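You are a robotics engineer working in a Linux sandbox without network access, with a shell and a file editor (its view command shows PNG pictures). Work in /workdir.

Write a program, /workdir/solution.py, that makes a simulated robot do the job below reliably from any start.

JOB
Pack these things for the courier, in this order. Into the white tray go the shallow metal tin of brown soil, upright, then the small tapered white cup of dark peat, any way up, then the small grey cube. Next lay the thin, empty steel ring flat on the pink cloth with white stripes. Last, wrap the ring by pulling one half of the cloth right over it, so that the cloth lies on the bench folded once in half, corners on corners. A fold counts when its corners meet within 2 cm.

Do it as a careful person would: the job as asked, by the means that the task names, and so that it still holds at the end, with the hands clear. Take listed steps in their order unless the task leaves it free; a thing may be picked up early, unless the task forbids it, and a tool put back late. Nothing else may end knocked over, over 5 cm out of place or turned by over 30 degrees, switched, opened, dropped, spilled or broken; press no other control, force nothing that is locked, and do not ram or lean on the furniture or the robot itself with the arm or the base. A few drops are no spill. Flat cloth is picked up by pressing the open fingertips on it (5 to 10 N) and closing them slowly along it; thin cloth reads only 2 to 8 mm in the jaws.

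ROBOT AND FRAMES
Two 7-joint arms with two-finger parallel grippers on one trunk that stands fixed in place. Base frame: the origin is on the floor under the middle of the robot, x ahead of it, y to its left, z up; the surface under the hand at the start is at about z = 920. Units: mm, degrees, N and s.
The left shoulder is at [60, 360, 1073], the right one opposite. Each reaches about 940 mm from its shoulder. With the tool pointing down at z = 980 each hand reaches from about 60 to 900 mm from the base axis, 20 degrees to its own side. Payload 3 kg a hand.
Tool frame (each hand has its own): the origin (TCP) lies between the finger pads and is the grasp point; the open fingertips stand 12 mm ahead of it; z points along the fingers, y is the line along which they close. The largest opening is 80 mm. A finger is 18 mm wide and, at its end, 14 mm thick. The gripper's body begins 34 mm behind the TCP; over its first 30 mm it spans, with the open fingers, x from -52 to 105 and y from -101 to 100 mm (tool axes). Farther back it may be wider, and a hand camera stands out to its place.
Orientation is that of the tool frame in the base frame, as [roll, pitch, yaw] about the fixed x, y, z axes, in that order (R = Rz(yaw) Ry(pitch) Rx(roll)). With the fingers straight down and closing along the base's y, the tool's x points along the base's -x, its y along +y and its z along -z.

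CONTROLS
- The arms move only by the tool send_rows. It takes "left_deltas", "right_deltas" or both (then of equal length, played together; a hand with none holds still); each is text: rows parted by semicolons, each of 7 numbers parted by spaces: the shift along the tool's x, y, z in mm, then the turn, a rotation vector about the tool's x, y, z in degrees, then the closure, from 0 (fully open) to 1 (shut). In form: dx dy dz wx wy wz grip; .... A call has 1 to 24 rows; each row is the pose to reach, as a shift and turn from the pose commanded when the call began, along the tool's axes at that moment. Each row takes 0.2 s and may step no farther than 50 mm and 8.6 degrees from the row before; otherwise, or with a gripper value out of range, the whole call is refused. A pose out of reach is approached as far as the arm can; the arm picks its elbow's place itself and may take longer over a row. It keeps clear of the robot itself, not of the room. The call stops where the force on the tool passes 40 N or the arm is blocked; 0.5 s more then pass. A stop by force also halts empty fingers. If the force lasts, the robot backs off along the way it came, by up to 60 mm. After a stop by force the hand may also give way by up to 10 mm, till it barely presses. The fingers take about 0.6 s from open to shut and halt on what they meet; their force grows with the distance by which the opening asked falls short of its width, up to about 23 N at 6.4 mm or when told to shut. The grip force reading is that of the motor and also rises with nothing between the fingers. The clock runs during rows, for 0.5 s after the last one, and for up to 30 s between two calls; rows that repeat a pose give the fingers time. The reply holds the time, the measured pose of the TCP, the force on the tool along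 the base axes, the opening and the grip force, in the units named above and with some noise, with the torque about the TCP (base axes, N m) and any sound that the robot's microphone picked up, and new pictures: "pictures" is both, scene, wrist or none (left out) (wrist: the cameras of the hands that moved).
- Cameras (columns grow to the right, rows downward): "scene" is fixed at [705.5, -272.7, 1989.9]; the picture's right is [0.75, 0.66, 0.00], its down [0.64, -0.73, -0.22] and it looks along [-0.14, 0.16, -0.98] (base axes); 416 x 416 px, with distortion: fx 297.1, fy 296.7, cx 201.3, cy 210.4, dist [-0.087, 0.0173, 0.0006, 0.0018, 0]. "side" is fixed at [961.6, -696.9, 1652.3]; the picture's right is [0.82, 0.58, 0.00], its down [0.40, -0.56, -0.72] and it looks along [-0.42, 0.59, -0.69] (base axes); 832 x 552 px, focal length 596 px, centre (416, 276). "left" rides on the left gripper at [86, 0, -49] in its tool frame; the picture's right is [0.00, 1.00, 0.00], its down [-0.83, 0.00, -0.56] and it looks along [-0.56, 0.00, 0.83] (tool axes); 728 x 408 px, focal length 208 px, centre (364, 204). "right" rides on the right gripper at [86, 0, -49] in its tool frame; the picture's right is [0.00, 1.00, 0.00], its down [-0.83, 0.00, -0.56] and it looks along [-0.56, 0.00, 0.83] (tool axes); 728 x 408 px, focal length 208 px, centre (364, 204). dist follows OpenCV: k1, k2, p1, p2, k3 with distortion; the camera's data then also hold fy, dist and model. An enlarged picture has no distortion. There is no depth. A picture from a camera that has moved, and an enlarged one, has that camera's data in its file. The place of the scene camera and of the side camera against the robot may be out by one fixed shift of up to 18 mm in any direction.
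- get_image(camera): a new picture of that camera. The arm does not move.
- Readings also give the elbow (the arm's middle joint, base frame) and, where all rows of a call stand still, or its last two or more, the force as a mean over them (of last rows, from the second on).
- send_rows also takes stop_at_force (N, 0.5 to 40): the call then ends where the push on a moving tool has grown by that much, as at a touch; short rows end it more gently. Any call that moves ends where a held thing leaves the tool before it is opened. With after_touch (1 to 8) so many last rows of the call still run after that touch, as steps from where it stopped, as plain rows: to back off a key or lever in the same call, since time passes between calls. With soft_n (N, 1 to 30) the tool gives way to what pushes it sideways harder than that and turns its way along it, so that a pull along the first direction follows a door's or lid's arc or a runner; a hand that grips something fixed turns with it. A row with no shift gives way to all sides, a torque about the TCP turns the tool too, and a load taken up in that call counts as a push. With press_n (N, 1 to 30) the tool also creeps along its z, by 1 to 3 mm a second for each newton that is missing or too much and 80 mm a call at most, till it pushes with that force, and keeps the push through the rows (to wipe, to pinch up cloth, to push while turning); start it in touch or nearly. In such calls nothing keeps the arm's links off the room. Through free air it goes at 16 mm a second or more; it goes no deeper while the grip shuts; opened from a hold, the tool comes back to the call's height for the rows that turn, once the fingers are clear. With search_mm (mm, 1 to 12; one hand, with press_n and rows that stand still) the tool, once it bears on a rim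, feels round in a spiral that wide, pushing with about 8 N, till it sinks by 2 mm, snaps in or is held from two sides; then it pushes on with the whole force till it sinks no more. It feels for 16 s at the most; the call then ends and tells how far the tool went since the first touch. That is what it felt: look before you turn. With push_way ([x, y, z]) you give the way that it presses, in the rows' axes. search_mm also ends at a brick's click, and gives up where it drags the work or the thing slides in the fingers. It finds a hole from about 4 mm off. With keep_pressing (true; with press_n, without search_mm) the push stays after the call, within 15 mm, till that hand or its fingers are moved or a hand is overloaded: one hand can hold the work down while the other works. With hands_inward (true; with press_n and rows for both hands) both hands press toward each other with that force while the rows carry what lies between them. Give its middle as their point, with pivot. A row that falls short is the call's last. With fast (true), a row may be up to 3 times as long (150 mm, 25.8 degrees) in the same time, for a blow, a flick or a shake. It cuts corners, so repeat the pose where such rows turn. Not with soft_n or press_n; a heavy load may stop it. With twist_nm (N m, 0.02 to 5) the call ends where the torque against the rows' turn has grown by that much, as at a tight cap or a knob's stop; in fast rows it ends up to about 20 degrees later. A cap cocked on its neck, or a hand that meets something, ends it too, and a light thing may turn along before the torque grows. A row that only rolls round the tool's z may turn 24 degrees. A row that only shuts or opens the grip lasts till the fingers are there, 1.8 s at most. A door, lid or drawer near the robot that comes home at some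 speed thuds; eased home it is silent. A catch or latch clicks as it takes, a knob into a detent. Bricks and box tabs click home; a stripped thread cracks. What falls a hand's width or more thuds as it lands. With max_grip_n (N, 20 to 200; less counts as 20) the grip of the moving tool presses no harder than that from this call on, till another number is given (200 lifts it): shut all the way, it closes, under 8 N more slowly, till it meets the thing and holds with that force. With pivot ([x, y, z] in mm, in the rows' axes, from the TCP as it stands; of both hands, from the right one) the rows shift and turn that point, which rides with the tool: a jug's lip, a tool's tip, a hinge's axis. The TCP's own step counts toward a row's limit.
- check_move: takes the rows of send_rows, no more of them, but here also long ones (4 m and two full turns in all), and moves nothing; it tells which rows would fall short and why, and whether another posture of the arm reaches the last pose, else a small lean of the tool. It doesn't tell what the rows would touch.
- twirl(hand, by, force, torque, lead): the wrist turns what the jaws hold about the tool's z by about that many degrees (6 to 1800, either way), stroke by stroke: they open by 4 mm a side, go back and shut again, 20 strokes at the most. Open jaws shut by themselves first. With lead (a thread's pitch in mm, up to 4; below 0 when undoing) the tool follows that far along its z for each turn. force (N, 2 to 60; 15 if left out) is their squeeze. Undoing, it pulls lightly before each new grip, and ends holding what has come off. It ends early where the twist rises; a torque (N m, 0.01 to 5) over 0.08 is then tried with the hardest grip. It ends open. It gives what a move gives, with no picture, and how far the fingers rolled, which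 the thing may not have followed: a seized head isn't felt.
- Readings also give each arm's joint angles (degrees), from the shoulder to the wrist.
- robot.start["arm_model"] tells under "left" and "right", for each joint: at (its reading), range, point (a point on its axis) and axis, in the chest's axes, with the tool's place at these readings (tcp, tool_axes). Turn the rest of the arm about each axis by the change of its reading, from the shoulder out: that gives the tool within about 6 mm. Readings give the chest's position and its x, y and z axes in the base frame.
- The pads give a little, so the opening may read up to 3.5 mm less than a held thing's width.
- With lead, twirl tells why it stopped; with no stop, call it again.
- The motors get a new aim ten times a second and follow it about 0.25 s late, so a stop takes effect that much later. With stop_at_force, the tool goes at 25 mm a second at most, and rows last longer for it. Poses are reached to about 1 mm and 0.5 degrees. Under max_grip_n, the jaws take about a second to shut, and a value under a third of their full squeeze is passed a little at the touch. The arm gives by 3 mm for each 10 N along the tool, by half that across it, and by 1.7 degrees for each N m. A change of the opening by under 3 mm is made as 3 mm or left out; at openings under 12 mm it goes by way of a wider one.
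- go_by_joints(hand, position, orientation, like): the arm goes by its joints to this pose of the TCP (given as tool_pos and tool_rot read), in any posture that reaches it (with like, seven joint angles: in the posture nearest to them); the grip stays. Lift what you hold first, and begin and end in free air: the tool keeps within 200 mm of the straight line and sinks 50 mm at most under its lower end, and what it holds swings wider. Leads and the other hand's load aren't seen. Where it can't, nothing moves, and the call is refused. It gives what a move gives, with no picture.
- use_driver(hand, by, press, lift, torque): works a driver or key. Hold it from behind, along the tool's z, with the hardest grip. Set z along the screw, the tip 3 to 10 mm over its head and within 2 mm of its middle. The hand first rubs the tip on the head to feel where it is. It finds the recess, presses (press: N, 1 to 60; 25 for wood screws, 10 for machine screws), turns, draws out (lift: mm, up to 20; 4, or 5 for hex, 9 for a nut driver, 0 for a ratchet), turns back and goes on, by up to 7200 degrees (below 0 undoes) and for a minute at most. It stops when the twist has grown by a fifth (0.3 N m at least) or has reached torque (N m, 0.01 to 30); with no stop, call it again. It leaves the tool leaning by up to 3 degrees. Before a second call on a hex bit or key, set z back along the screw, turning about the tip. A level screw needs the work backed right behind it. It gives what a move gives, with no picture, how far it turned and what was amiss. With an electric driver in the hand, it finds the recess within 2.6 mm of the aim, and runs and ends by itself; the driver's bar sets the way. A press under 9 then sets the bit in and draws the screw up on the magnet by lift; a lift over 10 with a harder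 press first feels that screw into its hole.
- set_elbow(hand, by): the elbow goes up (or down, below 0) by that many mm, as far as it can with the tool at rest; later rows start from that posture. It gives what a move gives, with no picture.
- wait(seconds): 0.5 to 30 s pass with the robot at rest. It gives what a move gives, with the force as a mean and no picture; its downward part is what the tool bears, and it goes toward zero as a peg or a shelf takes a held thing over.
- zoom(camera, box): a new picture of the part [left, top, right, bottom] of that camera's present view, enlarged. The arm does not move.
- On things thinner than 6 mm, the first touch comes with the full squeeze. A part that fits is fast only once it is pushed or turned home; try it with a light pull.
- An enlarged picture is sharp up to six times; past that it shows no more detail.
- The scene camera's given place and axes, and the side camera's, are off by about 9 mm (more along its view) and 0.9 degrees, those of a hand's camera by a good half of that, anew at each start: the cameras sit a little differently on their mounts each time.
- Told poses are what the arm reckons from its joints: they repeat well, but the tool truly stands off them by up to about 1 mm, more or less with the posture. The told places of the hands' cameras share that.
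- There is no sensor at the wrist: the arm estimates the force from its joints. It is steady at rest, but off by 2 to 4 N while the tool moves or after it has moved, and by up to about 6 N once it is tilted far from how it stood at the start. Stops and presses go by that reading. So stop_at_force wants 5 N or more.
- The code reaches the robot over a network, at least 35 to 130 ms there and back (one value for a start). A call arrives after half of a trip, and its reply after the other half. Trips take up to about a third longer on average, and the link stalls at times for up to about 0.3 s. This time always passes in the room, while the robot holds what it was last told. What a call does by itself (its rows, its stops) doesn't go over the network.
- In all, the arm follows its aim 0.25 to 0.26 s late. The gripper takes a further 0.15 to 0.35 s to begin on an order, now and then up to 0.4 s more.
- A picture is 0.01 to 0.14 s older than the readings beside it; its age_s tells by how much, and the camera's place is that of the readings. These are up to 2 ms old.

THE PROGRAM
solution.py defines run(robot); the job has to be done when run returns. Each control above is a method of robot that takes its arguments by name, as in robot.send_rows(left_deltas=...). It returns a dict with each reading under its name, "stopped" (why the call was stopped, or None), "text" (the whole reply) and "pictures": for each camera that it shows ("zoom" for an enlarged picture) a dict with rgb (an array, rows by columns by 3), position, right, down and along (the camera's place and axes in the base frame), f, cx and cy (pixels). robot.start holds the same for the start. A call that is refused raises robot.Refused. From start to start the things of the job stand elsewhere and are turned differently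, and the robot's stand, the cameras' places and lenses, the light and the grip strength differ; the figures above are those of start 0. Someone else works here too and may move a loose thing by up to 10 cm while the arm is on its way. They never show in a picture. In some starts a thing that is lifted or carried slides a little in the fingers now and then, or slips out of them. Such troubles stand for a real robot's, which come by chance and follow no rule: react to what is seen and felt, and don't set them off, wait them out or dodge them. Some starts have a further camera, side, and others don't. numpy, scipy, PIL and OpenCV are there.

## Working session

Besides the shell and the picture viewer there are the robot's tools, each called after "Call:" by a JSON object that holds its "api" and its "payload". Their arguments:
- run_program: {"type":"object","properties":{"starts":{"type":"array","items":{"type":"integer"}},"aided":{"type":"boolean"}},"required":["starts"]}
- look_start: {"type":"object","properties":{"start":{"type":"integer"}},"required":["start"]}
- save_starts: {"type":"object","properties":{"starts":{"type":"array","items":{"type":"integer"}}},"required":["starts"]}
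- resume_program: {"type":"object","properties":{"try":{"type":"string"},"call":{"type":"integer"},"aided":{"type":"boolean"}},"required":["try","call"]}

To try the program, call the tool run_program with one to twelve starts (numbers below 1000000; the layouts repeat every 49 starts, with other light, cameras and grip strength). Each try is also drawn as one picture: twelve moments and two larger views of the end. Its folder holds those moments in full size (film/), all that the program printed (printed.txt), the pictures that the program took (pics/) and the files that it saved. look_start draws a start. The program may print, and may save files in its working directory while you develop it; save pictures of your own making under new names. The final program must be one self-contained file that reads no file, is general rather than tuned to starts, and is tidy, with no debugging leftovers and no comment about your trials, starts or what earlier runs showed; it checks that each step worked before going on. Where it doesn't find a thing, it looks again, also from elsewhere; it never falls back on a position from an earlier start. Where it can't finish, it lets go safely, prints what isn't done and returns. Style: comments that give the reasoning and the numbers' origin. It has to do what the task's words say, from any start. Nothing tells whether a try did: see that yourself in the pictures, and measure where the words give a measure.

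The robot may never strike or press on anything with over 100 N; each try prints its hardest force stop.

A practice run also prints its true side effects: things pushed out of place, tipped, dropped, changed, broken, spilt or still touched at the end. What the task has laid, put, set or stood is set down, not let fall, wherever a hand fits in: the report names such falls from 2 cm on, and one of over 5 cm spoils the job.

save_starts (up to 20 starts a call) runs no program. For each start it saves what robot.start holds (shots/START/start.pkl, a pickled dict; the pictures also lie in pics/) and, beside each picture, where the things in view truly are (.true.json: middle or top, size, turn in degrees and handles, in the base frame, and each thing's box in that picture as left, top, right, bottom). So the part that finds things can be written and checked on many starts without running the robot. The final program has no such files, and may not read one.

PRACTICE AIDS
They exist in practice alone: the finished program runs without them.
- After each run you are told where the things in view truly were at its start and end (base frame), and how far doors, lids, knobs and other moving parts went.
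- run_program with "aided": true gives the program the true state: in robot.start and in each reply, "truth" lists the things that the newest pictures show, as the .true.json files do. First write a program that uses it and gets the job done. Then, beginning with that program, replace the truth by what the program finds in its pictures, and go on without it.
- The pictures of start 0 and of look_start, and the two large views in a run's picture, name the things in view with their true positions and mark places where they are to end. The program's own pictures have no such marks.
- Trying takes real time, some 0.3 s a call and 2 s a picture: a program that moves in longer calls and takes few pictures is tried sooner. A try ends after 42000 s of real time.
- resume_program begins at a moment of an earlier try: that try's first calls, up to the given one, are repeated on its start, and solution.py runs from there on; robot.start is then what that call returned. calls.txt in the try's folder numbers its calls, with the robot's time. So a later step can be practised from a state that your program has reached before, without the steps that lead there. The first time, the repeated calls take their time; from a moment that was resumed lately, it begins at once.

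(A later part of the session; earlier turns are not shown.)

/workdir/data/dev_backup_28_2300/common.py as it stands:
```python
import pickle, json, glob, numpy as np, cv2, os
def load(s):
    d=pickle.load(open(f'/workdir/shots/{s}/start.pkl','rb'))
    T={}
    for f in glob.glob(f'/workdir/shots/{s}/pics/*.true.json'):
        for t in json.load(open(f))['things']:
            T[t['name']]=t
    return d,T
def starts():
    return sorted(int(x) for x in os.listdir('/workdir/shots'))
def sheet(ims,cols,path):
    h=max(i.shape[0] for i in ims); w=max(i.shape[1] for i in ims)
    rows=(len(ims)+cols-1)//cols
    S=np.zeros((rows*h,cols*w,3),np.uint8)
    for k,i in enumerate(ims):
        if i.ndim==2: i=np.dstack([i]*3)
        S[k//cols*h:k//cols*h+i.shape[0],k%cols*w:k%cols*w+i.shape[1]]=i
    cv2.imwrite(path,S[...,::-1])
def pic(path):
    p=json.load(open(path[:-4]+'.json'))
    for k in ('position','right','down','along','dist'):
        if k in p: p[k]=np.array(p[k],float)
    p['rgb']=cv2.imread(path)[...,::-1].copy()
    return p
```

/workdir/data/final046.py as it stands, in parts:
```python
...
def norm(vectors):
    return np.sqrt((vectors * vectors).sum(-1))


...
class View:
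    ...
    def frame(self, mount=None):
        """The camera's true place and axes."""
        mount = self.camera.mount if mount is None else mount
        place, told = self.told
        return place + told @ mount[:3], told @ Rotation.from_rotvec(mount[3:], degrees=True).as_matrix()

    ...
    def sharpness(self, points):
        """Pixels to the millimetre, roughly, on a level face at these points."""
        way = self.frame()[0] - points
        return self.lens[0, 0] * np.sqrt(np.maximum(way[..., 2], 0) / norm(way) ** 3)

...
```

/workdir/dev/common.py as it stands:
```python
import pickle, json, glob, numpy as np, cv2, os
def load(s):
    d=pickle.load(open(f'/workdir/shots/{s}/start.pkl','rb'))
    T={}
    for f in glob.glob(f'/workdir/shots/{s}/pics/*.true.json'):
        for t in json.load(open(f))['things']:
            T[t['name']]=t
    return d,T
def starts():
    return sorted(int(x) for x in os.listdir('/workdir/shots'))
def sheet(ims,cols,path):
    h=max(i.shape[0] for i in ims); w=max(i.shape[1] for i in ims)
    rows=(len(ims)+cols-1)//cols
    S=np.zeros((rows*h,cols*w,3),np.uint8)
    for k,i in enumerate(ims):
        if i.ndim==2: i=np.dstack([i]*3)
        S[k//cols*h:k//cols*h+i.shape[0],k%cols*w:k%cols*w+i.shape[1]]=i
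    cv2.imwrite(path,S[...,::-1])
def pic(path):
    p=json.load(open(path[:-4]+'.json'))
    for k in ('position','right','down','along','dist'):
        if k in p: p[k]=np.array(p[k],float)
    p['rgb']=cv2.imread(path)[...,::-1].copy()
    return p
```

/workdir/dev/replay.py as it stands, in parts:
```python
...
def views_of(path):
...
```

View /workdir/view/c47.png

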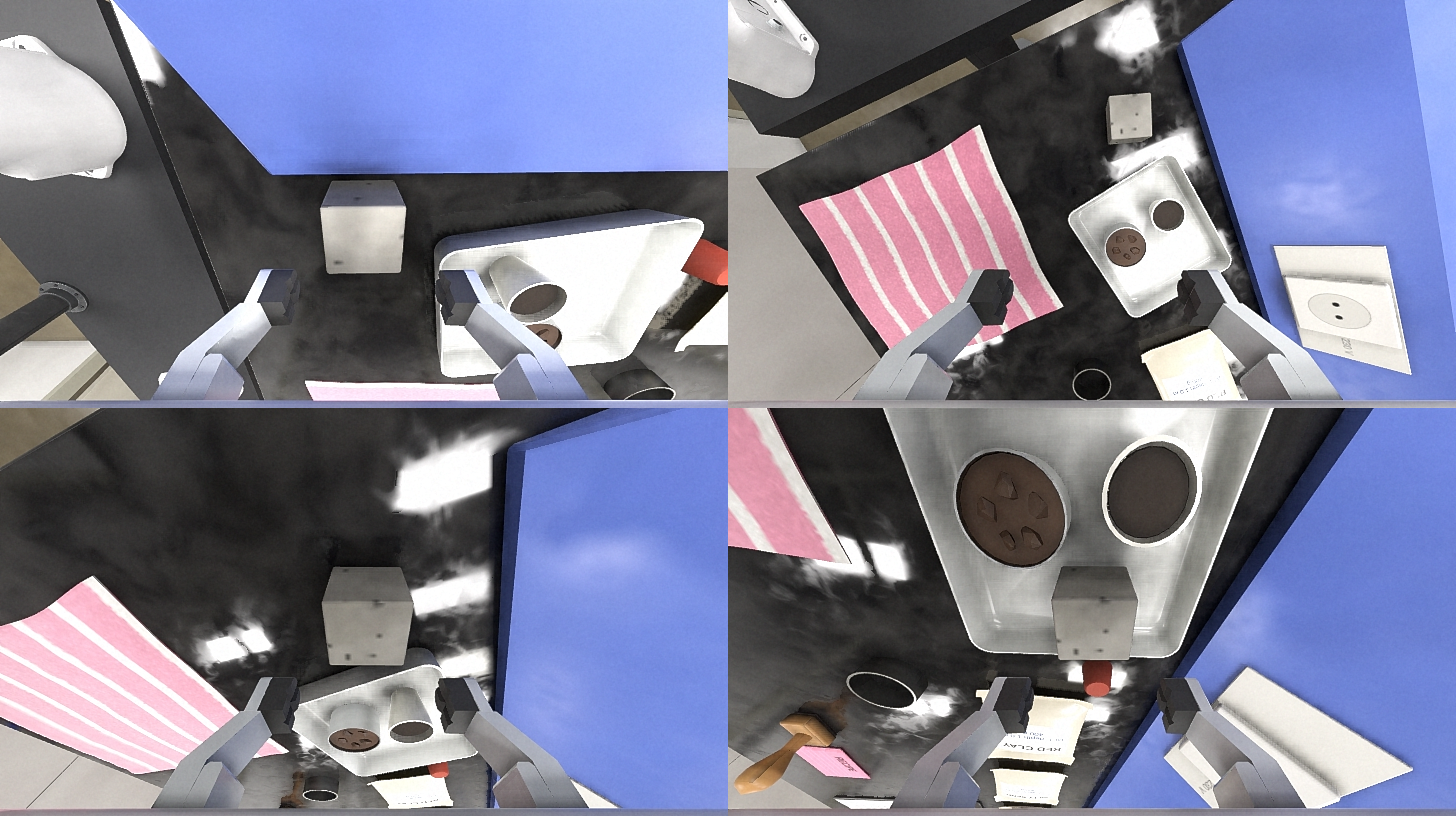

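```bash
cd /workdir; cat runs/046_start47/printed.txt; grep -rl "tipped" runs/*/printed.txt runs/*/*.txt 2>/dev/null | head
```

```text
Done: finding the things.
Done: the tin into the tray.
Done: the cup into the tray.
Trying again: a move was cut short (stopped in row 9 (left hand): the held thing left the tool; the commanded pose is now the measured one).
Done: the cube into the tray.
Done: the ring onto the cloth.
Done: the fold over the ring.
Done: the last look at the tray.
```

```bash
cd /workdir; cat dev/rep.py | head -80; ls dev; cat data/wrapper_solution.py; cat dev/x_fault.py; cat dev/faults.json; df -h /workdir | tail -1; nproc
```

```text
"""Short report on a batch: python rep.py 018"""
import sys,glob,pickle,shutil,numpy as np,os
np.set_printoptions(precision=0,suppress=True,linewidth=200)
for d in sorted(glob.glob('/workdir/runs/%s_*'%sys.argv[1])):
    s=int(d.split('start')[1]); L=open(d+'/log.txt').read().split('\n')
    print('==',s,'(layout %d)'%(s%49),'done',sum(l.startswith('Done') for l in L),'calls',max([0]+[int(l.split()[0][1:]) for l in L if l.startswith('    #')]),[l for l in L if l.startswith('wall')])
    for l in L:
        if l.startswith(('Trying','Not done','Traceback','insets','  over','widths','short','cloth found')) or 'Error' in l or ('stopped' in l and 'force on the tool changed' not in l and 'left the tool' not in l) or 'out of reach' in l:
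            if l.startswith('short') and float(l.split()[1])<3: continue
            if l.startswith('widths') and min(eval(l[7:]))>1.4: continue
            print('   ',l.replace('np.float64','')[:170])
    print('    checks failed',sum('check' in l and 'fall short' in l for l in L))
    if os.path.exists(d+'/calls.pkl'):
        shutil.copy(d+'/calls.pkl','/workdir/data/runs/%s_%d.pkl'%(sys.argv[1],s))
        C=pickle.load(open(d+'/calls.pkl','rb')); K=[t['own_corners'] for c in C for t in c[2].get('truth',[]) if 'own_corners' in t]
        if K:
            K=np.array(K[-1]); P=min([[(0,1),(2,3)],[(0,2),(1,3)],[(0,3),(1,2)]],key=lambda p:sum(np.linalg.norm(K[a]-K[b]) for a,b in p))
            print('    TRUE MISS',[(K[a]-K[b],round(np.linalg.norm(K[a]-K[b]),1)) for a,b in P].__repr__().replace('array','').replace('np.float64',''))
__pycache__
a_base.py
b_see.py
build.py
c_arm.py
col.py
common.py
d_plan.py
e_job.py
ed.py
faults.json
final.py
fold1.py
fold_results_014.txt
fold_results_015.txt
fold_results_016.txt
fold_results_017.txt
fold_results_019.txt
frozen.txt
lib.py
p1.py
rail.py
rail2.py
rep.py
replay.py
sh.py
t_cast.py
t_cast0.py
t_cast2.py
t_cast3.py
t_cast4.py
t_cloth.py
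t_cloth2.py
t_crop.py
t_crop2.py
t_cube.py
t_edge.py
t_edge2.py
t_end.py
t_end2.py
t_face.py
t_face2.py
t_face3.py
t_fc.py
t_fc2.py
t_fin.py
t_fin2.py
t_fk.py
t_gap.py
t_hid.py
t_lean.py
t_lie.py
t_ly3.py
t_ly4.py
t_ly5.py
t_ly6.py
t_ly7.py
t_mask.py
t_mis.py
t_miss.py
t_pinch.py
t_pk.py
t_plan.py
t_rail.py
t_rail2.py
t_rail3.py
t_re.py
t_see.py
t_shift.py
t_snap.py
t_stat.py
t_surv.py
t_tray.py
t_tray2.py
t_wheel.py
t_wheel2.py
t_wheel3.py
variants.json
wrap.py
x_drop.py
x_fault.py
x_fold.py
x_rel.py
import sys; sys.path.insert(0,'/workdir/dev'); import wrap
def run(robot): wrap.go(robot)
"""Whole job with one injected fault (faults.json: start -> fault), to try the recovery paths."""
import os, json, numpy as np
def entry(robot,G):
    globals().update({k:v for k,v in G.items() if not k.startswith('__')})
    s=os.getcwd().split('start')[-1]; fault=json.load(open('/workdir/dev/faults.json')).get(s,['none']); log('FAULT',fault); state={'on':True}
    put,swing,press=Job.put,Job.swing,Job.press
    def bad_put(job,hand,kind,grip):
        rig=job.rig
        if state['on'] and kind.name==fault[1]:
            state['on']=False
            tray=job.things[TRAY]; P,N=tray.outline(); P=P+tray.xy; q=abs((P-tray.xy)@spin(tray.yaw))
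            ok=np.all([t.beside(P)>60 for k,t in job.things.items() if k not in(TRAY,kind)],0)&(job.fixed[2].gap(np.c_[P,np.full(len(P),925)])>70)&(q.min(1)<45)
            i=np.where(ok,norm(P-grip[:2]),1e9).argmin()
            pose=opened(np.r_[P[i]+fault[2]*heading(N[i])+grip[:2]-job.things[kind].xy,grip[2]+CARRY,grip[3:]],0)
            rig.move({hand:route(hand,rig.pose[hand],pose,job.obstacles(kind),0,rig.load[hand],job.ground)},STEADY)
            rig.jaws(hand,80); robot.wait(seconds=0.5); job.rise(hand,kind); rig.jaws(hand,0)
            raise Trouble('injected drop')
        put(job,hand,kind,grip)
    def bad_swing(job,fold,ends,first,last):
        if state['on'] and first<=fault[2]<=last:
            state['on']=False
            if fault[2]>first: swing(job,fold,ends,first,fault[2])
            job.rig.play({h:opened(job.rig.pose[h],20)[None] for h in fault[1]}); job.rig.play({h:opened(job.rig.pose[h],0)[None] for h in fault[1]})
            first=fault[2]
        swing(job,fold,ends,first,last)
    if fault[0]=='drop':
        Job.put=bad_put; pack=Job.pack; Job.lay_ring=Job.wrap_ring=Job.check_tray=lambda j:None
        order=['tin','cup','cube']; Job.pack=lambda j,k: pack(j,k) if order.index(k.name)<=order.index(fault[1]) else None
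    if fault[0]=='cloth':
        Job.swing=bad_swing; Job.pack=Job.check_tray=lambda *a:None
    run(robot)
{"57": ["cloth", ["right"], 160], "59": ["drop", "tin", -5], "63": ["drop", "tin", 5], "66": ["drop", "tin", 9], "67": ["drop", "tin", 14], "69": ["drop", "tin", -15], "74": ["drop", "tin", 19], "78": ["drop", "tin", 1], "2": ["drop", "cube", 5], "5": ["drop", "cube", -8], "80": ["drop", "cup", -6], "82": ["drop", "cup", 4], "54": ["drop", "tin", 3], "55": ["drop", "tin", 7], "56": ["drop", "tin", -3], "60": ["cloth", ["right"], 20], "68": ["drop", "tin", 17], "71": ["drop", "tin", -8], "84": ["cloth", ["left"], 20], "61": ["cloth", ["left"], 60], "65": ["cloth", ["left", "right"], 50], "52": ["cloth", ["left"], 130], "58": ["cloth", ["left", "right"], 120]}/dev/vda        252G   18G   65G  21% /
2
```

```bash
cd /workdir/dev; cat replay.py; cat t_cube.py | head -40; cat wrap.py; cat ../runs/046_start47/pics/057_left.json; ls ../data/runs | wc -l; du -sh ../data/runs; ls ../data/runs | tr '\n' ' '
```

```text
"""Offline: rebuild calibrated views for each picture of a recorded run."""
import pickle, numpy as np, cv2, wrap
from common import sheet
G={'log':lambda *a:None,'__name__':'__main__'}; exec(wrap.source(),G); globals().update({k:v for k,v in G.items() if k not in('wrap','__name__')}); wrapa=G['wrap']
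np.set_printoptions(precision=1,suppress=True,linewidth=200)
def views_of(path):
    C=pickle.load(open(path,'rb'))
    class R: start=C[0][2]
    rig=Rig(R); V={}
    first=[rig.view(h,C[0][2]['pictures'][h]) for h in HANDS]
    for n,(name,k,r) in enumerate(C):
        if 'left_tool_pos' in r: rig.note(r)
        if name=='get_image' and k['camera'] in HANDS: V[n]=rig.view(k['camera'],r['pictures'][k['camera']])
        if name=='zoom': V[n]=View(rig.cameras[k['camera']],r['pictures']['zoom'],rig.parts())
        if n==9:
            S=first+list(V.values()); calibrate(S,pink_corners(S,AREA_MIDDLE,AREA_HALF,3).mean(0))
    return C,V
def up(im): return np.ascontiguousarray(im.transpose(1,0,2)[::-1,::-1] if im.ndim==3 else im.T[::-1,::-1])
import pickle,numpy as np,cv2
C=pickle.load(open('/workdir/data/runs/034_599.pkl','rb'))
out=[]
for n,c in enumerate(C):
    for k,p in c[2].get('pictures',{}).items():
        if k in('left',) and 44<n<80:
            t=[t for t in c[2].get('truth',[]) if t['name']=='test mortar cube']
            if not t: continue
            X=np.array(t[0]['centre'])-p['position']; q=np.array([p['right'],p['down'],p['along']])@X
            u,v=p['f']*q[:2]/q[2]+[p['cx'],p['cy']]; r=p['f']*55/q[2]
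            im=cv2.getRectSubPix(p['rgb'],(int(2*r),int(2*r)),(float(u),float(v)))
            im=cv2.resize(im,(330,330),interpolation=cv2.INTER_CUBIC); cv2.putText(im,'%d tilt %s'%(n,t[0].get('tilt')),(5,20),0,.7,(255,255,0),2); out.append(im)
cv2.imwrite('/workdir/view/cube599.png',np.hstack(out)[...,::-1]); print(len(out))
"""Dev wrapper: runs the concatenated parts, logs to log.txt and records the replies."""
import contextlib, pickle, time, traceback, numpy as np, gzip
def source():
    return ''.join(open('/workdir/dev/'+f).read() for f in('a_base.py','b_see.py','c_arm.py','d_plan.py','e_job.py'))
def fmt(x):
    if isinstance(x,(float,np.floating)): return '%.2f'%x
    return str(x)
def log(*a): print(*map(fmt,a),flush=True)
class Rec:
    def __init__(s,robot,replay=None):
        s.old=pickle.load(open(replay[0],'rb'))[:replay[1]+1] if replay else []
        s.robot=robot; s.start=s.old[0][2] if replay else robot.start; s.Refused=robot.Refused; s.calls=[('start',{},dict(s.start))]; s.truth={}; s.t(s.start)
    def t(s,r):
        for t in r.get('truth',[]):
            if 'centre' not in t: continue
            o=s.truth.get(t['name']); c=np.array(t.get('own_corners',t['centre'])).ravel()
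            if o is None or abs(o-c).max()>2.5:
                if o is not None or t['name'] in('wet soil tin','peat crucible','test mortar cube','specimen ring','sample tray','dish cloth'):
                    log('      TRUTH',t['name'],c,*(['yaw %s tilt %s'%(t.get('yaw'),t.get('tilt'))] if 'yaw' in t else []))
                s.truth[t['name']]=c
    def __getattr__(s,name):
        def call(**k):
            if len(s.calls)<len(s.old):
                assert s.old[len(s.calls)][0]==name,(len(s.calls),name,s.old[len(s.calls)][0]); r=s.old[len(s.calls)][2]
            else:
                if len(s.calls)==len(s.old): log('=== LIVE')
                r=getattr(s.robot,name)(**k)
            s.calls.append((name,k,dict(r))); n=len(s.calls)-1
            if name=='send_rows':
                extra=[l for l in r['text'].split('\n') if not l.startswith(('left_','right_','chest','clock')) and 'allow a turn' not in l]
                H=[h for h in('left','right') if h+'_deltas' in k]
                log('    #%d t%.1f'%(n,r['clock']),'rows',k[H[0]+'_deltas'].count(';')+1,*['%s %s F%s w%.1f g%.0f'%(h[0],np.array(r[h+'_tool_pos']),np.array(r[h+'_force']).round(0),r[h+'_grip_width'],r[h+'_grasp_force']) for h in H],(r['stopped'] or '')[:70],*[e for e in extra if e!=r['stopped']])
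            elif name=='check_move': log('    #%d check'%n,r['text'])
            s.t(r)
            return r
        return call
def go(robot,entry='run',replay=None):
    np.set_printoptions(precision=1,suppress=True,linewidth=220)
    with open('log.txt','w') as f, contextlib.redirect_stdout(f):
        src=open('/workdir/dev/frozen.txt').read(); G={'log':log,'__name__':'__main__','VARIANT':int(__import__('os').getcwd().split('start')[-1].split('/')[0])%2 if 'start' in __import__('os').getcwd() else 0}; log('VARIANT',G['VARIANT']); exec(compile(src,'sol','exec'),G); open('sol.txt','w').write(src)
        rec=Rec(robot,replay); t=time.time(); end='ok'
        try: (G[entry] if isinstance(entry,str) else lambda r:entry(r,G))(rec)
        except Exception as e: traceback.print_exc(file=f); end=repr(e)
        log('wall',time.time()-t,'cpu',time.process_time())
        pickle.dump(rec.calls,open('calls.pkl','wb'))
    print(end,*[l for l in open('log.txt') if l.startswith(('Trying','Not done','Done'))])
if __name__=='__main__': compile(source(),'x','exec'); open('/workdir/dev/frozen.txt','w').write(source()); print('frozen')
{"position": [488.5, 366.8, 1077.2], "right": [0.9999, -0.0141, 0.0046], "down": [-0.0147, -0.9124, 0.409], "along": [-0.0016, -0.4089, -0.9125], "f": 208.4, "cx": 364.0, "cy": 204.0, "age_s": 0.076}181
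5.3G	../data/runs
008_1.pkl 012_0.pkl 012_23.pkl 012_34.pkl 013_0.pkl 013_12.pkl 013_16.pkl 013_34.pkl 018_114.pkl 018_246.pkl 018_76.pkl 018_83.pkl 018_88.pkl 018_98.pkl 020_101.pkl 020_11.pkl 020_137.pkl 020_21.pkl 020_27.pkl 020_35.pkl 020_4.pkl 020_58.pkl 020_64.pkl 020_72.pkl 020_73.pkl 020_87.pkl 021_72.pkl 022_103.pkl 022_156.pkl 022_2.pkl 022_211.pkl 022_269.pkl 022_52.pkl 023_13.pkl 023_19.pkl 023_6.pkl 025_10.pkl 025_14.pkl 025_17.pkl 025_18.pkl 025_20.pkl 025_25.pkl 025_29.pkl 025_31.pkl 025_33.pkl 025_36.pkl 025_37.pkl 025_8.pkl 027_2.pkl 027_5.pkl 027_57.pkl 027_59.pkl 027_63.pkl 027_66.pkl 027_67.pkl 027_69.pkl 027_74.pkl 027_78.pkl 027_80.pkl 027_82.pkl 029_2.pkl 029_26.pkl 029_59.pkl 029_63.pkl 029_66.pkl 029_67.pkl 029_69.pkl 029_80.pkl 031_2.pkl 032_2.pkl 033_490.pkl 033_491.pkl 033_493.pkl 033_494.pkl 033_495.pkl 033_497.pkl 033_499.pkl 033_501.pkl 033_502.pkl 033_505.pkl 033_506.pkl 033_509.pkl 034_539.pkl 034_543.pkl 034_550.pkl 034_551.pkl 034_555.pkl 034_574.pkl 034_577.pkl 034_588.pkl 034_592.pkl 034_599.pkl 034_600.pkl 034_623.pkl 036_658.pkl 036_665.pkl 036_671.pkl 037_54.pkl 037_55.pkl 037_56.pkl 037_57.pkl 037_59.pkl 037_60.pkl 037_63.pkl 037_67.pkl 037_68.pkl 037_71.pkl 037_74.pkl 037_78.pkl 039_689.pkl 039_695.pkl 039_701.pkl 039_702.pkl 039_707.pkl 039_710.pkl 039_713.pkl 039_714.pkl 039_715.pkl 039_720.pkl 039_762.pkl 039_769.pkl 040_769.pkl 040_784.pkl 040_785.pkl 040_786.pkl 040_788.pkl 040_789.pkl 040_790.pkl 040_791.pkl 040_792.pkl 040_794.pkl 040_795.pkl 040_796.pkl 041_792.pkl 041_797.pkl 041_798.pkl 041_799.pkl 041_800.pkl 041_801.pkl 041_802.pkl 041_803.pkl 041_804.pkl 041_805.pkl 041_806.pkl 041_807.pkl 042_808.pkl 042_809.pkl 042_810.pkl 042_811.pkl 042_812.pkl 042_813.pkl 042_814.pkl 042_815.pkl 042_816.pkl 042_817.pkl 042_818.pkl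 042_819.pkl 043_820.pkl 043_821.pkl 043_822.pkl 043_823.pkl 043_833.pkl 043_834.pkl 043_835.pkl 043_837.pkl 043_844.pkl 043_845.pkl 043_849.pkl 043_868.pkl 044_2.pkl 044_5.pkl 044_52.pkl 044_54.pkl 044_57.pkl 044_58.pkl 044_60.pkl 044_61.pkl 044_65.pkl 044_66.pkl 044_69.pkl 044_84.pkl 
```

```bash
cd /workdir/dev; cat > t_pore.py <<'E'
"""Collect the views of the resting cube from recorded runs, with the truth and the program's own fit."""
import sys,glob,os
from replay import *
os.makedirs('/workdir/data/cube',exist_ok=True)
for path in sorted(glob.glob('/workdir/data/runs/'+sys.argv[1]+'.pkl')):
    name=os.path.basename(path)[:-4]
    if os.path.exists('/workdir/data/cube/%s.pkl'%name): continue
    try: C,V=views_of(path)
    except Exception as e: print(name,'fail',e); continue
    out=[]
    for n,v in V.items():
        t=[t for t in C[n][2].get('truth',[]) if t['name']=='test mortar cube']
        if not t: continue
        t=t[0]; c=np.array(t['centre'],float)
        if c[2]>951: continue
        out.append(dict(n=n,cam=C[n][1]['camera'],truth=t,rgb=v.rgb,lens=v.lens,frame=v.frame(),open=np.packbits(v.open),sharp=float(v.sharpness(c+[0,0,25]))))
    out=[o for o in out if o['sharp']>0.4]
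    pickle.dump(out,open('/workdir/data/cube/%s.pkl'%name,'wb'))
    print(name,[(o['n'],o['cam'][0],round(o['sharp'],1),o['truth'].get('tilt')) for o in out],flush=True)
E
timeout 500 python t_pore.py '034_5[5-9]*'; python - <<'E'
import pickle
o=pickle.load(open('/workdir/data/cube/034_599.pkl','rb'))
print(o[0]['truth']); print(o[-1]['truth'])
E
```

```text
034_550 [(3, 'l', 0.4, 0), (13, 'l', 0.5, 0), (14, 's', 0.7, 0), (22, 's', 0.6, 0), (27, 's', 0.6, 0), (31, 'l', 0.5, 0), (32, 's', 0.7, 0), (38, 'l', 0.7, 0), (39, 's', 0.6, 0), (43, 'l', 0.7, 0), (44, 's', 0.6, 0), (48, 'l', 1.3, 0), (49, 's', 0.7, 0), (59, 'l', 0.7, 0), (60, 's', 0.7, 0), (64, 'l', 1.4, 0), (65, 's', 0.7, 0), (76, 'l', 1.4, 0), (77, 's', 0.7, 0), (82, 'r', 0.4, 0), (83, 's', 0.6, 0), (90, 's', 0.6, 0), (95, 's', 0.6, 0), (99, 'r', 0.4, 0), (100, 's', 0.6, 0), (107, 's', 0.6, 0), (116, 's', 0.6, 0), (119, 'l', 0.4, 0), (120, 's', 0.7, 0)]
034_551 [(3, 'l', 0.4, 0), (13, 'l', 0.5, 0), (14, 's', 0.6, 0), (21, 's', 0.6, 0), (26, 's', 0.6, 0), (31, 's', 0.6, 0), (38, 's', 0.6, 0), (42, 'l', 0.4, 0), (43, 's', 0.6, 0), (47, 'l', 1.5, 0), (48, 's', 0.6, 0), (59, 'l', 1.4, 0), (60, 's', 0.6, 0), (66, 's', 0.6, 0), (73, 's', 0.6, 0), (78, 's', 0.6, 0), (82, 'r', 0.4, 0), (83, 's', 0.6, 0), (90, 's', 0.6, 0), (99, 's', 0.6, 0), (102, 'l', 0.5, 0), (103, 's', 0.6, 0)]
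034_555 [(13, 'l', 0.5, 0), (14, 's', 0.7, 0), (21, 's', 0.7, 0), (26, 's', 0.7, 0), (31, 's', 0.7, 0), (38, 's', 0.7, 0), (43, 's', 0.7, 0), (47, 'l', 1.2, 0), (48, 's', 0.7, 0), (59, 'l', 1.2, 0), (60, 's', 0.8, 0), (66, 's', 0.8, 0), (73, 's', 0.8, 0), (78, 's', 0.8, 0), (81, 'l', 1.2, 0), (83, 's', 0.8, 0), (88, 'l', 0.8, 0), (90, 's', 0.8, 0), (97, 'l', 0.6, 0), (99, 's', 0.8, 0), (102, 'l', 0.5, 0), (103, 's', 0.8, 0)]
034_574 [(1, 's', 0.4, 0), (3, 'l', 0.4, 0), (5, 's', 0.4, 0), (9, 's', 0.4, 0), (13, 'l', 0.5, 0), (14, 's', 0.8, 0), (25, 'l', 0.6, 0), (26, 's', 0.8, 0), (30, 'l', 0.4, 0), (31, 's', 0.8, 0), (38, 's', 0.8, 0), (43, 's', 0.8, 0), (47, 'l', 1.4, 0), (48, 's', 0.8, 0), (59, 'l', 1.3, 0), (60, 's', 0.8, 0), (66, 's', 0.8, 0), (79, 's', 0.8, 0), (84, 's', 0.8, 0), (91, 's', 0.8, 0), (96, 's', 0.8, 0), (99, 'l', 1.2, 0), (101, 's', 0.8, 0), (106, 'l', 1.2, 0), (108, 's', 0.8, 0), (115, 'l', 0.8, 0), (117, 's', 0.8, 0), (120, 'l', 0.5, 0), (121, 's', 0.8, 0)]
034_577 [(3, 'l', 0.4, 0), (13, 'l', 0.4, 0), (14, 's', 0.6, 0), (20, 'l', 0.6, 0), (21, 's', 0.6, 0), (25, 'l', 0.7, 0), (26, 's', 0.6, 0), (30, 'l', 1.5, 0), (31, 's', 0.6, 0), (39, 's', 0.6, 0), (44, 's', 0.6, 0), (49, 'l', 1.5, 0), (50, 's', 0.6, 0), (62, 'l', 1.4, 0), (63, 's', 0.6, 0), (69, 's', 0.6, 0), (76, 's', 0.6, 0), (81, 's', 0.6, 0), (85, 'r', 0.4, 0), (86, 's', 0.6, 0), (93, 's', 0.6, 0), (102, 's', 0.6, 0), (105, 'l', 0.5, 0), (106, 's', 0.6, 0)]
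034_588 [(3, 'l', 0.5, 0), (14, 's', 0.6, 0), (21, 's', 0.6, 0), (26, 's', 0.6, 0), (31, 's', 0.7, 0), (37, 'l', 0.8, 0), (38, 's', 0.6, 0), (42, 'l', 0.9, 0), (43, 's', 0.6, 0), (47, 'l', 1.3, 0), (48, 's', 0.6, 0), (59, 'l', 1.3, 0), (60, 's', 0.6, 0), (66, 's', 0.7, 0), (73, 's', 0.7, 0), (78, 's', 0.7, 0), (82, 'r', 0.5, 0), (83, 's', 0.7, 0), (90, 's', 0.7, 0), (99, 's', 0.7, 0), (102, 'l', 0.4, 0), (103, 's', 0.6, 0)]
034_592 [(3, 'l', 0.5, 0), (13, 'l', 0.5, 0), (14, 's', 0.6, 0), (20, 'l', 1.2, 0), (21, 's', 0.6, 0), (25, 'l', 1.6, 0), (26, 's', 0.6, 0), (31, 's', 0.6, 0), (38, 's', 0.6, 0), (43, 's', 0.6, 0), (47, 'l', 1.4, 0), (48, 's', 0.6, 0), (60, 'l', 1.3, 0), (61, 's', 0.6, 0), (67, 's', 0.6, 0), (74, 's', 0.6, 0), (79, 's', 0.6, 0), (84, 's', 0.6, 0), (91, 's', 0.6, 0), (100, 's', 0.6, 0), (103, 'l', 0.4, 0), (104, 's', 0.6, 0)]
034_599 [(3, 'l', 0.4, 0), (13, 'l', 0.5, 0), (14, 's', 0.6, 0), (21, 's', 0.5, 0), (26, 's', 0.5, 0), (30, 'l', 0.5, 0), (31, 's', 0.6, 0), (37, 'l', 0.6, 0), (38, 's', 0.5, 0), (42, 'l', 0.6, 0), (43, 's', 0.5, 0), (47, 'l', 1.4, 0), (48, 's', 0.6, 0), (61, 'l', 0.7, 90), (62, 's', 0.6, 90), (66, 'l', 1.4, 90), (67, 's', 0.6, 90), (78, 'l', 1.3, 90), (79, 's', 0.6, 90), (84, 'r', 0.5, 90), (85, 's', 0.6, 90), (92, 's', 0.6, 90), (97, 's', 0.6, 90), (101, 'r', 0.5, 90), (102, 's', 0.6, 90), (109, 's', 0.6, 90), (118, 's', 0.6, 90), (121, 'l', 0.4, 90), (122, 's', 0.6, 90)]
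{'name': 'test mortar cube', 'centre': [713.0, 268.0, 945.0], 'size': [50.0, 50.0, 50.0], 'yaw': 0.0, 'tilt': 0, 'foot_top_z': [920.0, 970.0]}
{'name': 'test mortar cube', 'centre': [849.0, 35.0, 949.0], 'size': [50.0, 50.0, 50.0], 'yaw': -49.0, 'tilt': 90, 'foot_top_z': [924.0, 974.0]}
```

```bash
cd /workdir/dev; (timeout 570 python t_pore.py '04[1-4]_*' > /tmp/p1.txt &) ; timeout 570 python t_pore.py '03[3469]_*' > /tmp/p2.txt; sleep 3; ls ../data/cube | wc -l; cat > t_pore2.py <<'E'
import pickle,glob,sys,numpy as np,cv2
def patch(o,c,u,v,half=27,cell=0.5):
    place,frame=o['frame']; n=int(2*half/cell)+1
    warp=o['lens']@frame.T@np.c_[cell*u,cell*v,c-half*u-half*v-place]
    return cv2.warpPerspective(o['rgb'],warp,(n,n),flags=cv2.WARP_INVERSE_MAP|cv2.INTER_CUBIC)
if __name__=='__main__':
    tiles=[]
    for p in sorted(glob.glob('/workdir/data/cube/*.pkl')):
        O=[o for o in pickle.load(open(p,'rb')) if o['cam']!='scene' and o['sharp']>1.0 and o['truth']['tilt']==0 and o['truth']['centre'][2]<947]
        if not O: continue
        o=O[-1]; t=o['truth']; a=np.radians(t['yaw'])
        im=patch(o,np.array(t['centre'])+[0,0,25],np.array([np.cos(a),np.sin(a),0]),np.array([np.sin(a),-np.cos(a),0]))
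        cv2.putText(im,p.split('/')[-1][:-4],(2,10),0,.35,(255,255,0),1); tiles.append(im)
    tiles=tiles[:96]
    while len(tiles)%12: tiles.append(0*tiles[0])
    cv2.imwrite('/workdir/view/tops.png',np.vstack([np.hstack(tiles[i:i+12]) for i in range(0,len(tiles),12)])[...,::-1])
E
python t_pore2.py
```

```text
71
```

View /workdir/view/tops.png

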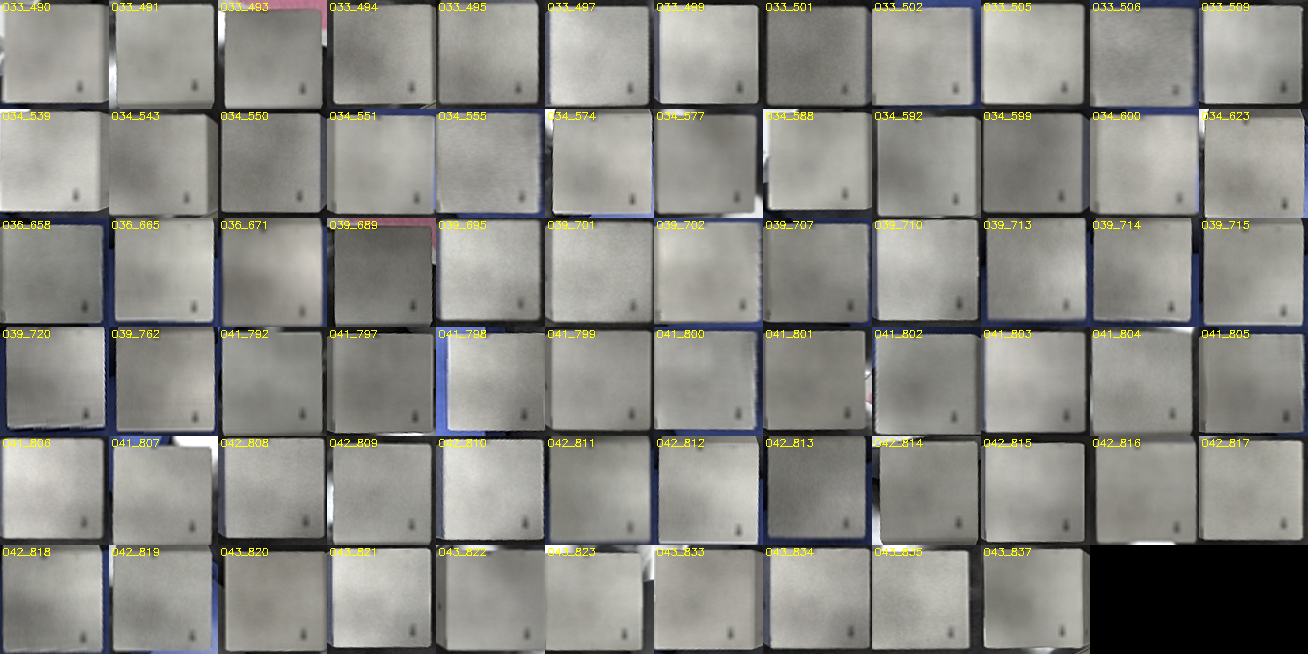

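```bash
cd /workdir/dev; cat > t_pore3.py <<'E'
from t_pore2 import *
rows={k:[] for k in range(4)}; tipped=[]
for p in sorted(glob.glob('/workdir/data/cube/*.pkl')):
    for o in pickle.load(open(p,'rb')):
        t=o['truth']; c=np.array(t['centre'])
        if o['cam']=='scene': continue
        if t['tilt']>5:
            if o['sharp']>1:
                print(p[-11:],o['n'],t)
                a=np.radians(t['yaw']); tipped.append(patch(o,c+[0,0,25],np.array([np.cos(a),np.sin(a),0]),np.array([np.sin(a),-np.cos(a),0])))
            continue
        if c[2]>947: continue
        for k in range(4):
            a=np.radians(t['yaw']+90*k); n=np.array([np.cos(a),np.sin(a),0]); w=o['frame'][0]-c-25*n
            s=208*np.sqrt(max(w@n,0)/np.linalg.norm(w)**3); q=(c-o['frame'][0])@o['frame'][1]@o['lens'].T; q=q[:2]/q[2]
            if s>0.6 and 60<q[0]<660 and 40<q[1]<250:
                im=patch(o,c+25*n,np.array([-n[1],n[0],0]),np.array([0,0,-1.]))
                cv2.putText(im,'%.2f %.0f'%(s,np.degrees(np.arccos(w@n/np.linalg.norm(w)))),(2,10),0,.35,(255,255,0),1); rows[k].append((s,im))
R=[]
for k in range(4):
    r=[im for s,im in sorted(rows[k],key=lambda x:-x[0])]; print(k,len(r)); r=r[::max(1,len(r)//12)][:12]; R.append(np.hstack(r+[0*r[0]]*(12-len(r))))
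r=tipped[:12]; R.append(np.hstack(r+[0*r[0]]*(12-len(r))))
cv2.imwrite('/workdir/view/sides.png',np.vstack(R)[...,::-1])
E
python t_pore3.py
```

```text
034_599.pkl 66 {'name': 'test mortar cube', 'centre': [667.0, 134.0, 945.0], 'size': [50.0, 50.0, 50.0], 'yaw': -67.0, 'tilt': 90, 'foot_top_z': [920.0, 970.0]}
034_599.pkl 78 {'name': 'test mortar cube', 'centre': [849.0, 35.0, 949.0], 'size': [50.0, 50.0, 50.0], 'yaw': -49.0, 'tilt': 90, 'foot_top_z': [924.0, 974.0]}
e/044_2.pkl 71 {'name': 'test mortar cube', 'centre': [564.0, 82.0, 946.0], 'size': [50.0, 50.0, 50.0], 'yaw': -1.0, 'tilt': 88, 'foot_top_z': [920.0, 972.0]}
e/044_2.pkl 83 {'name': 'test mortar cube', 'centre': [619.0, 273.0, 949.0], 'size': [50.0, 50.0, 50.0], 'yaw': -2.0, 'tilt': 90, 'foot_top_z': [924.0, 974.0]}
0 27
1 40
2 46
3 26
```

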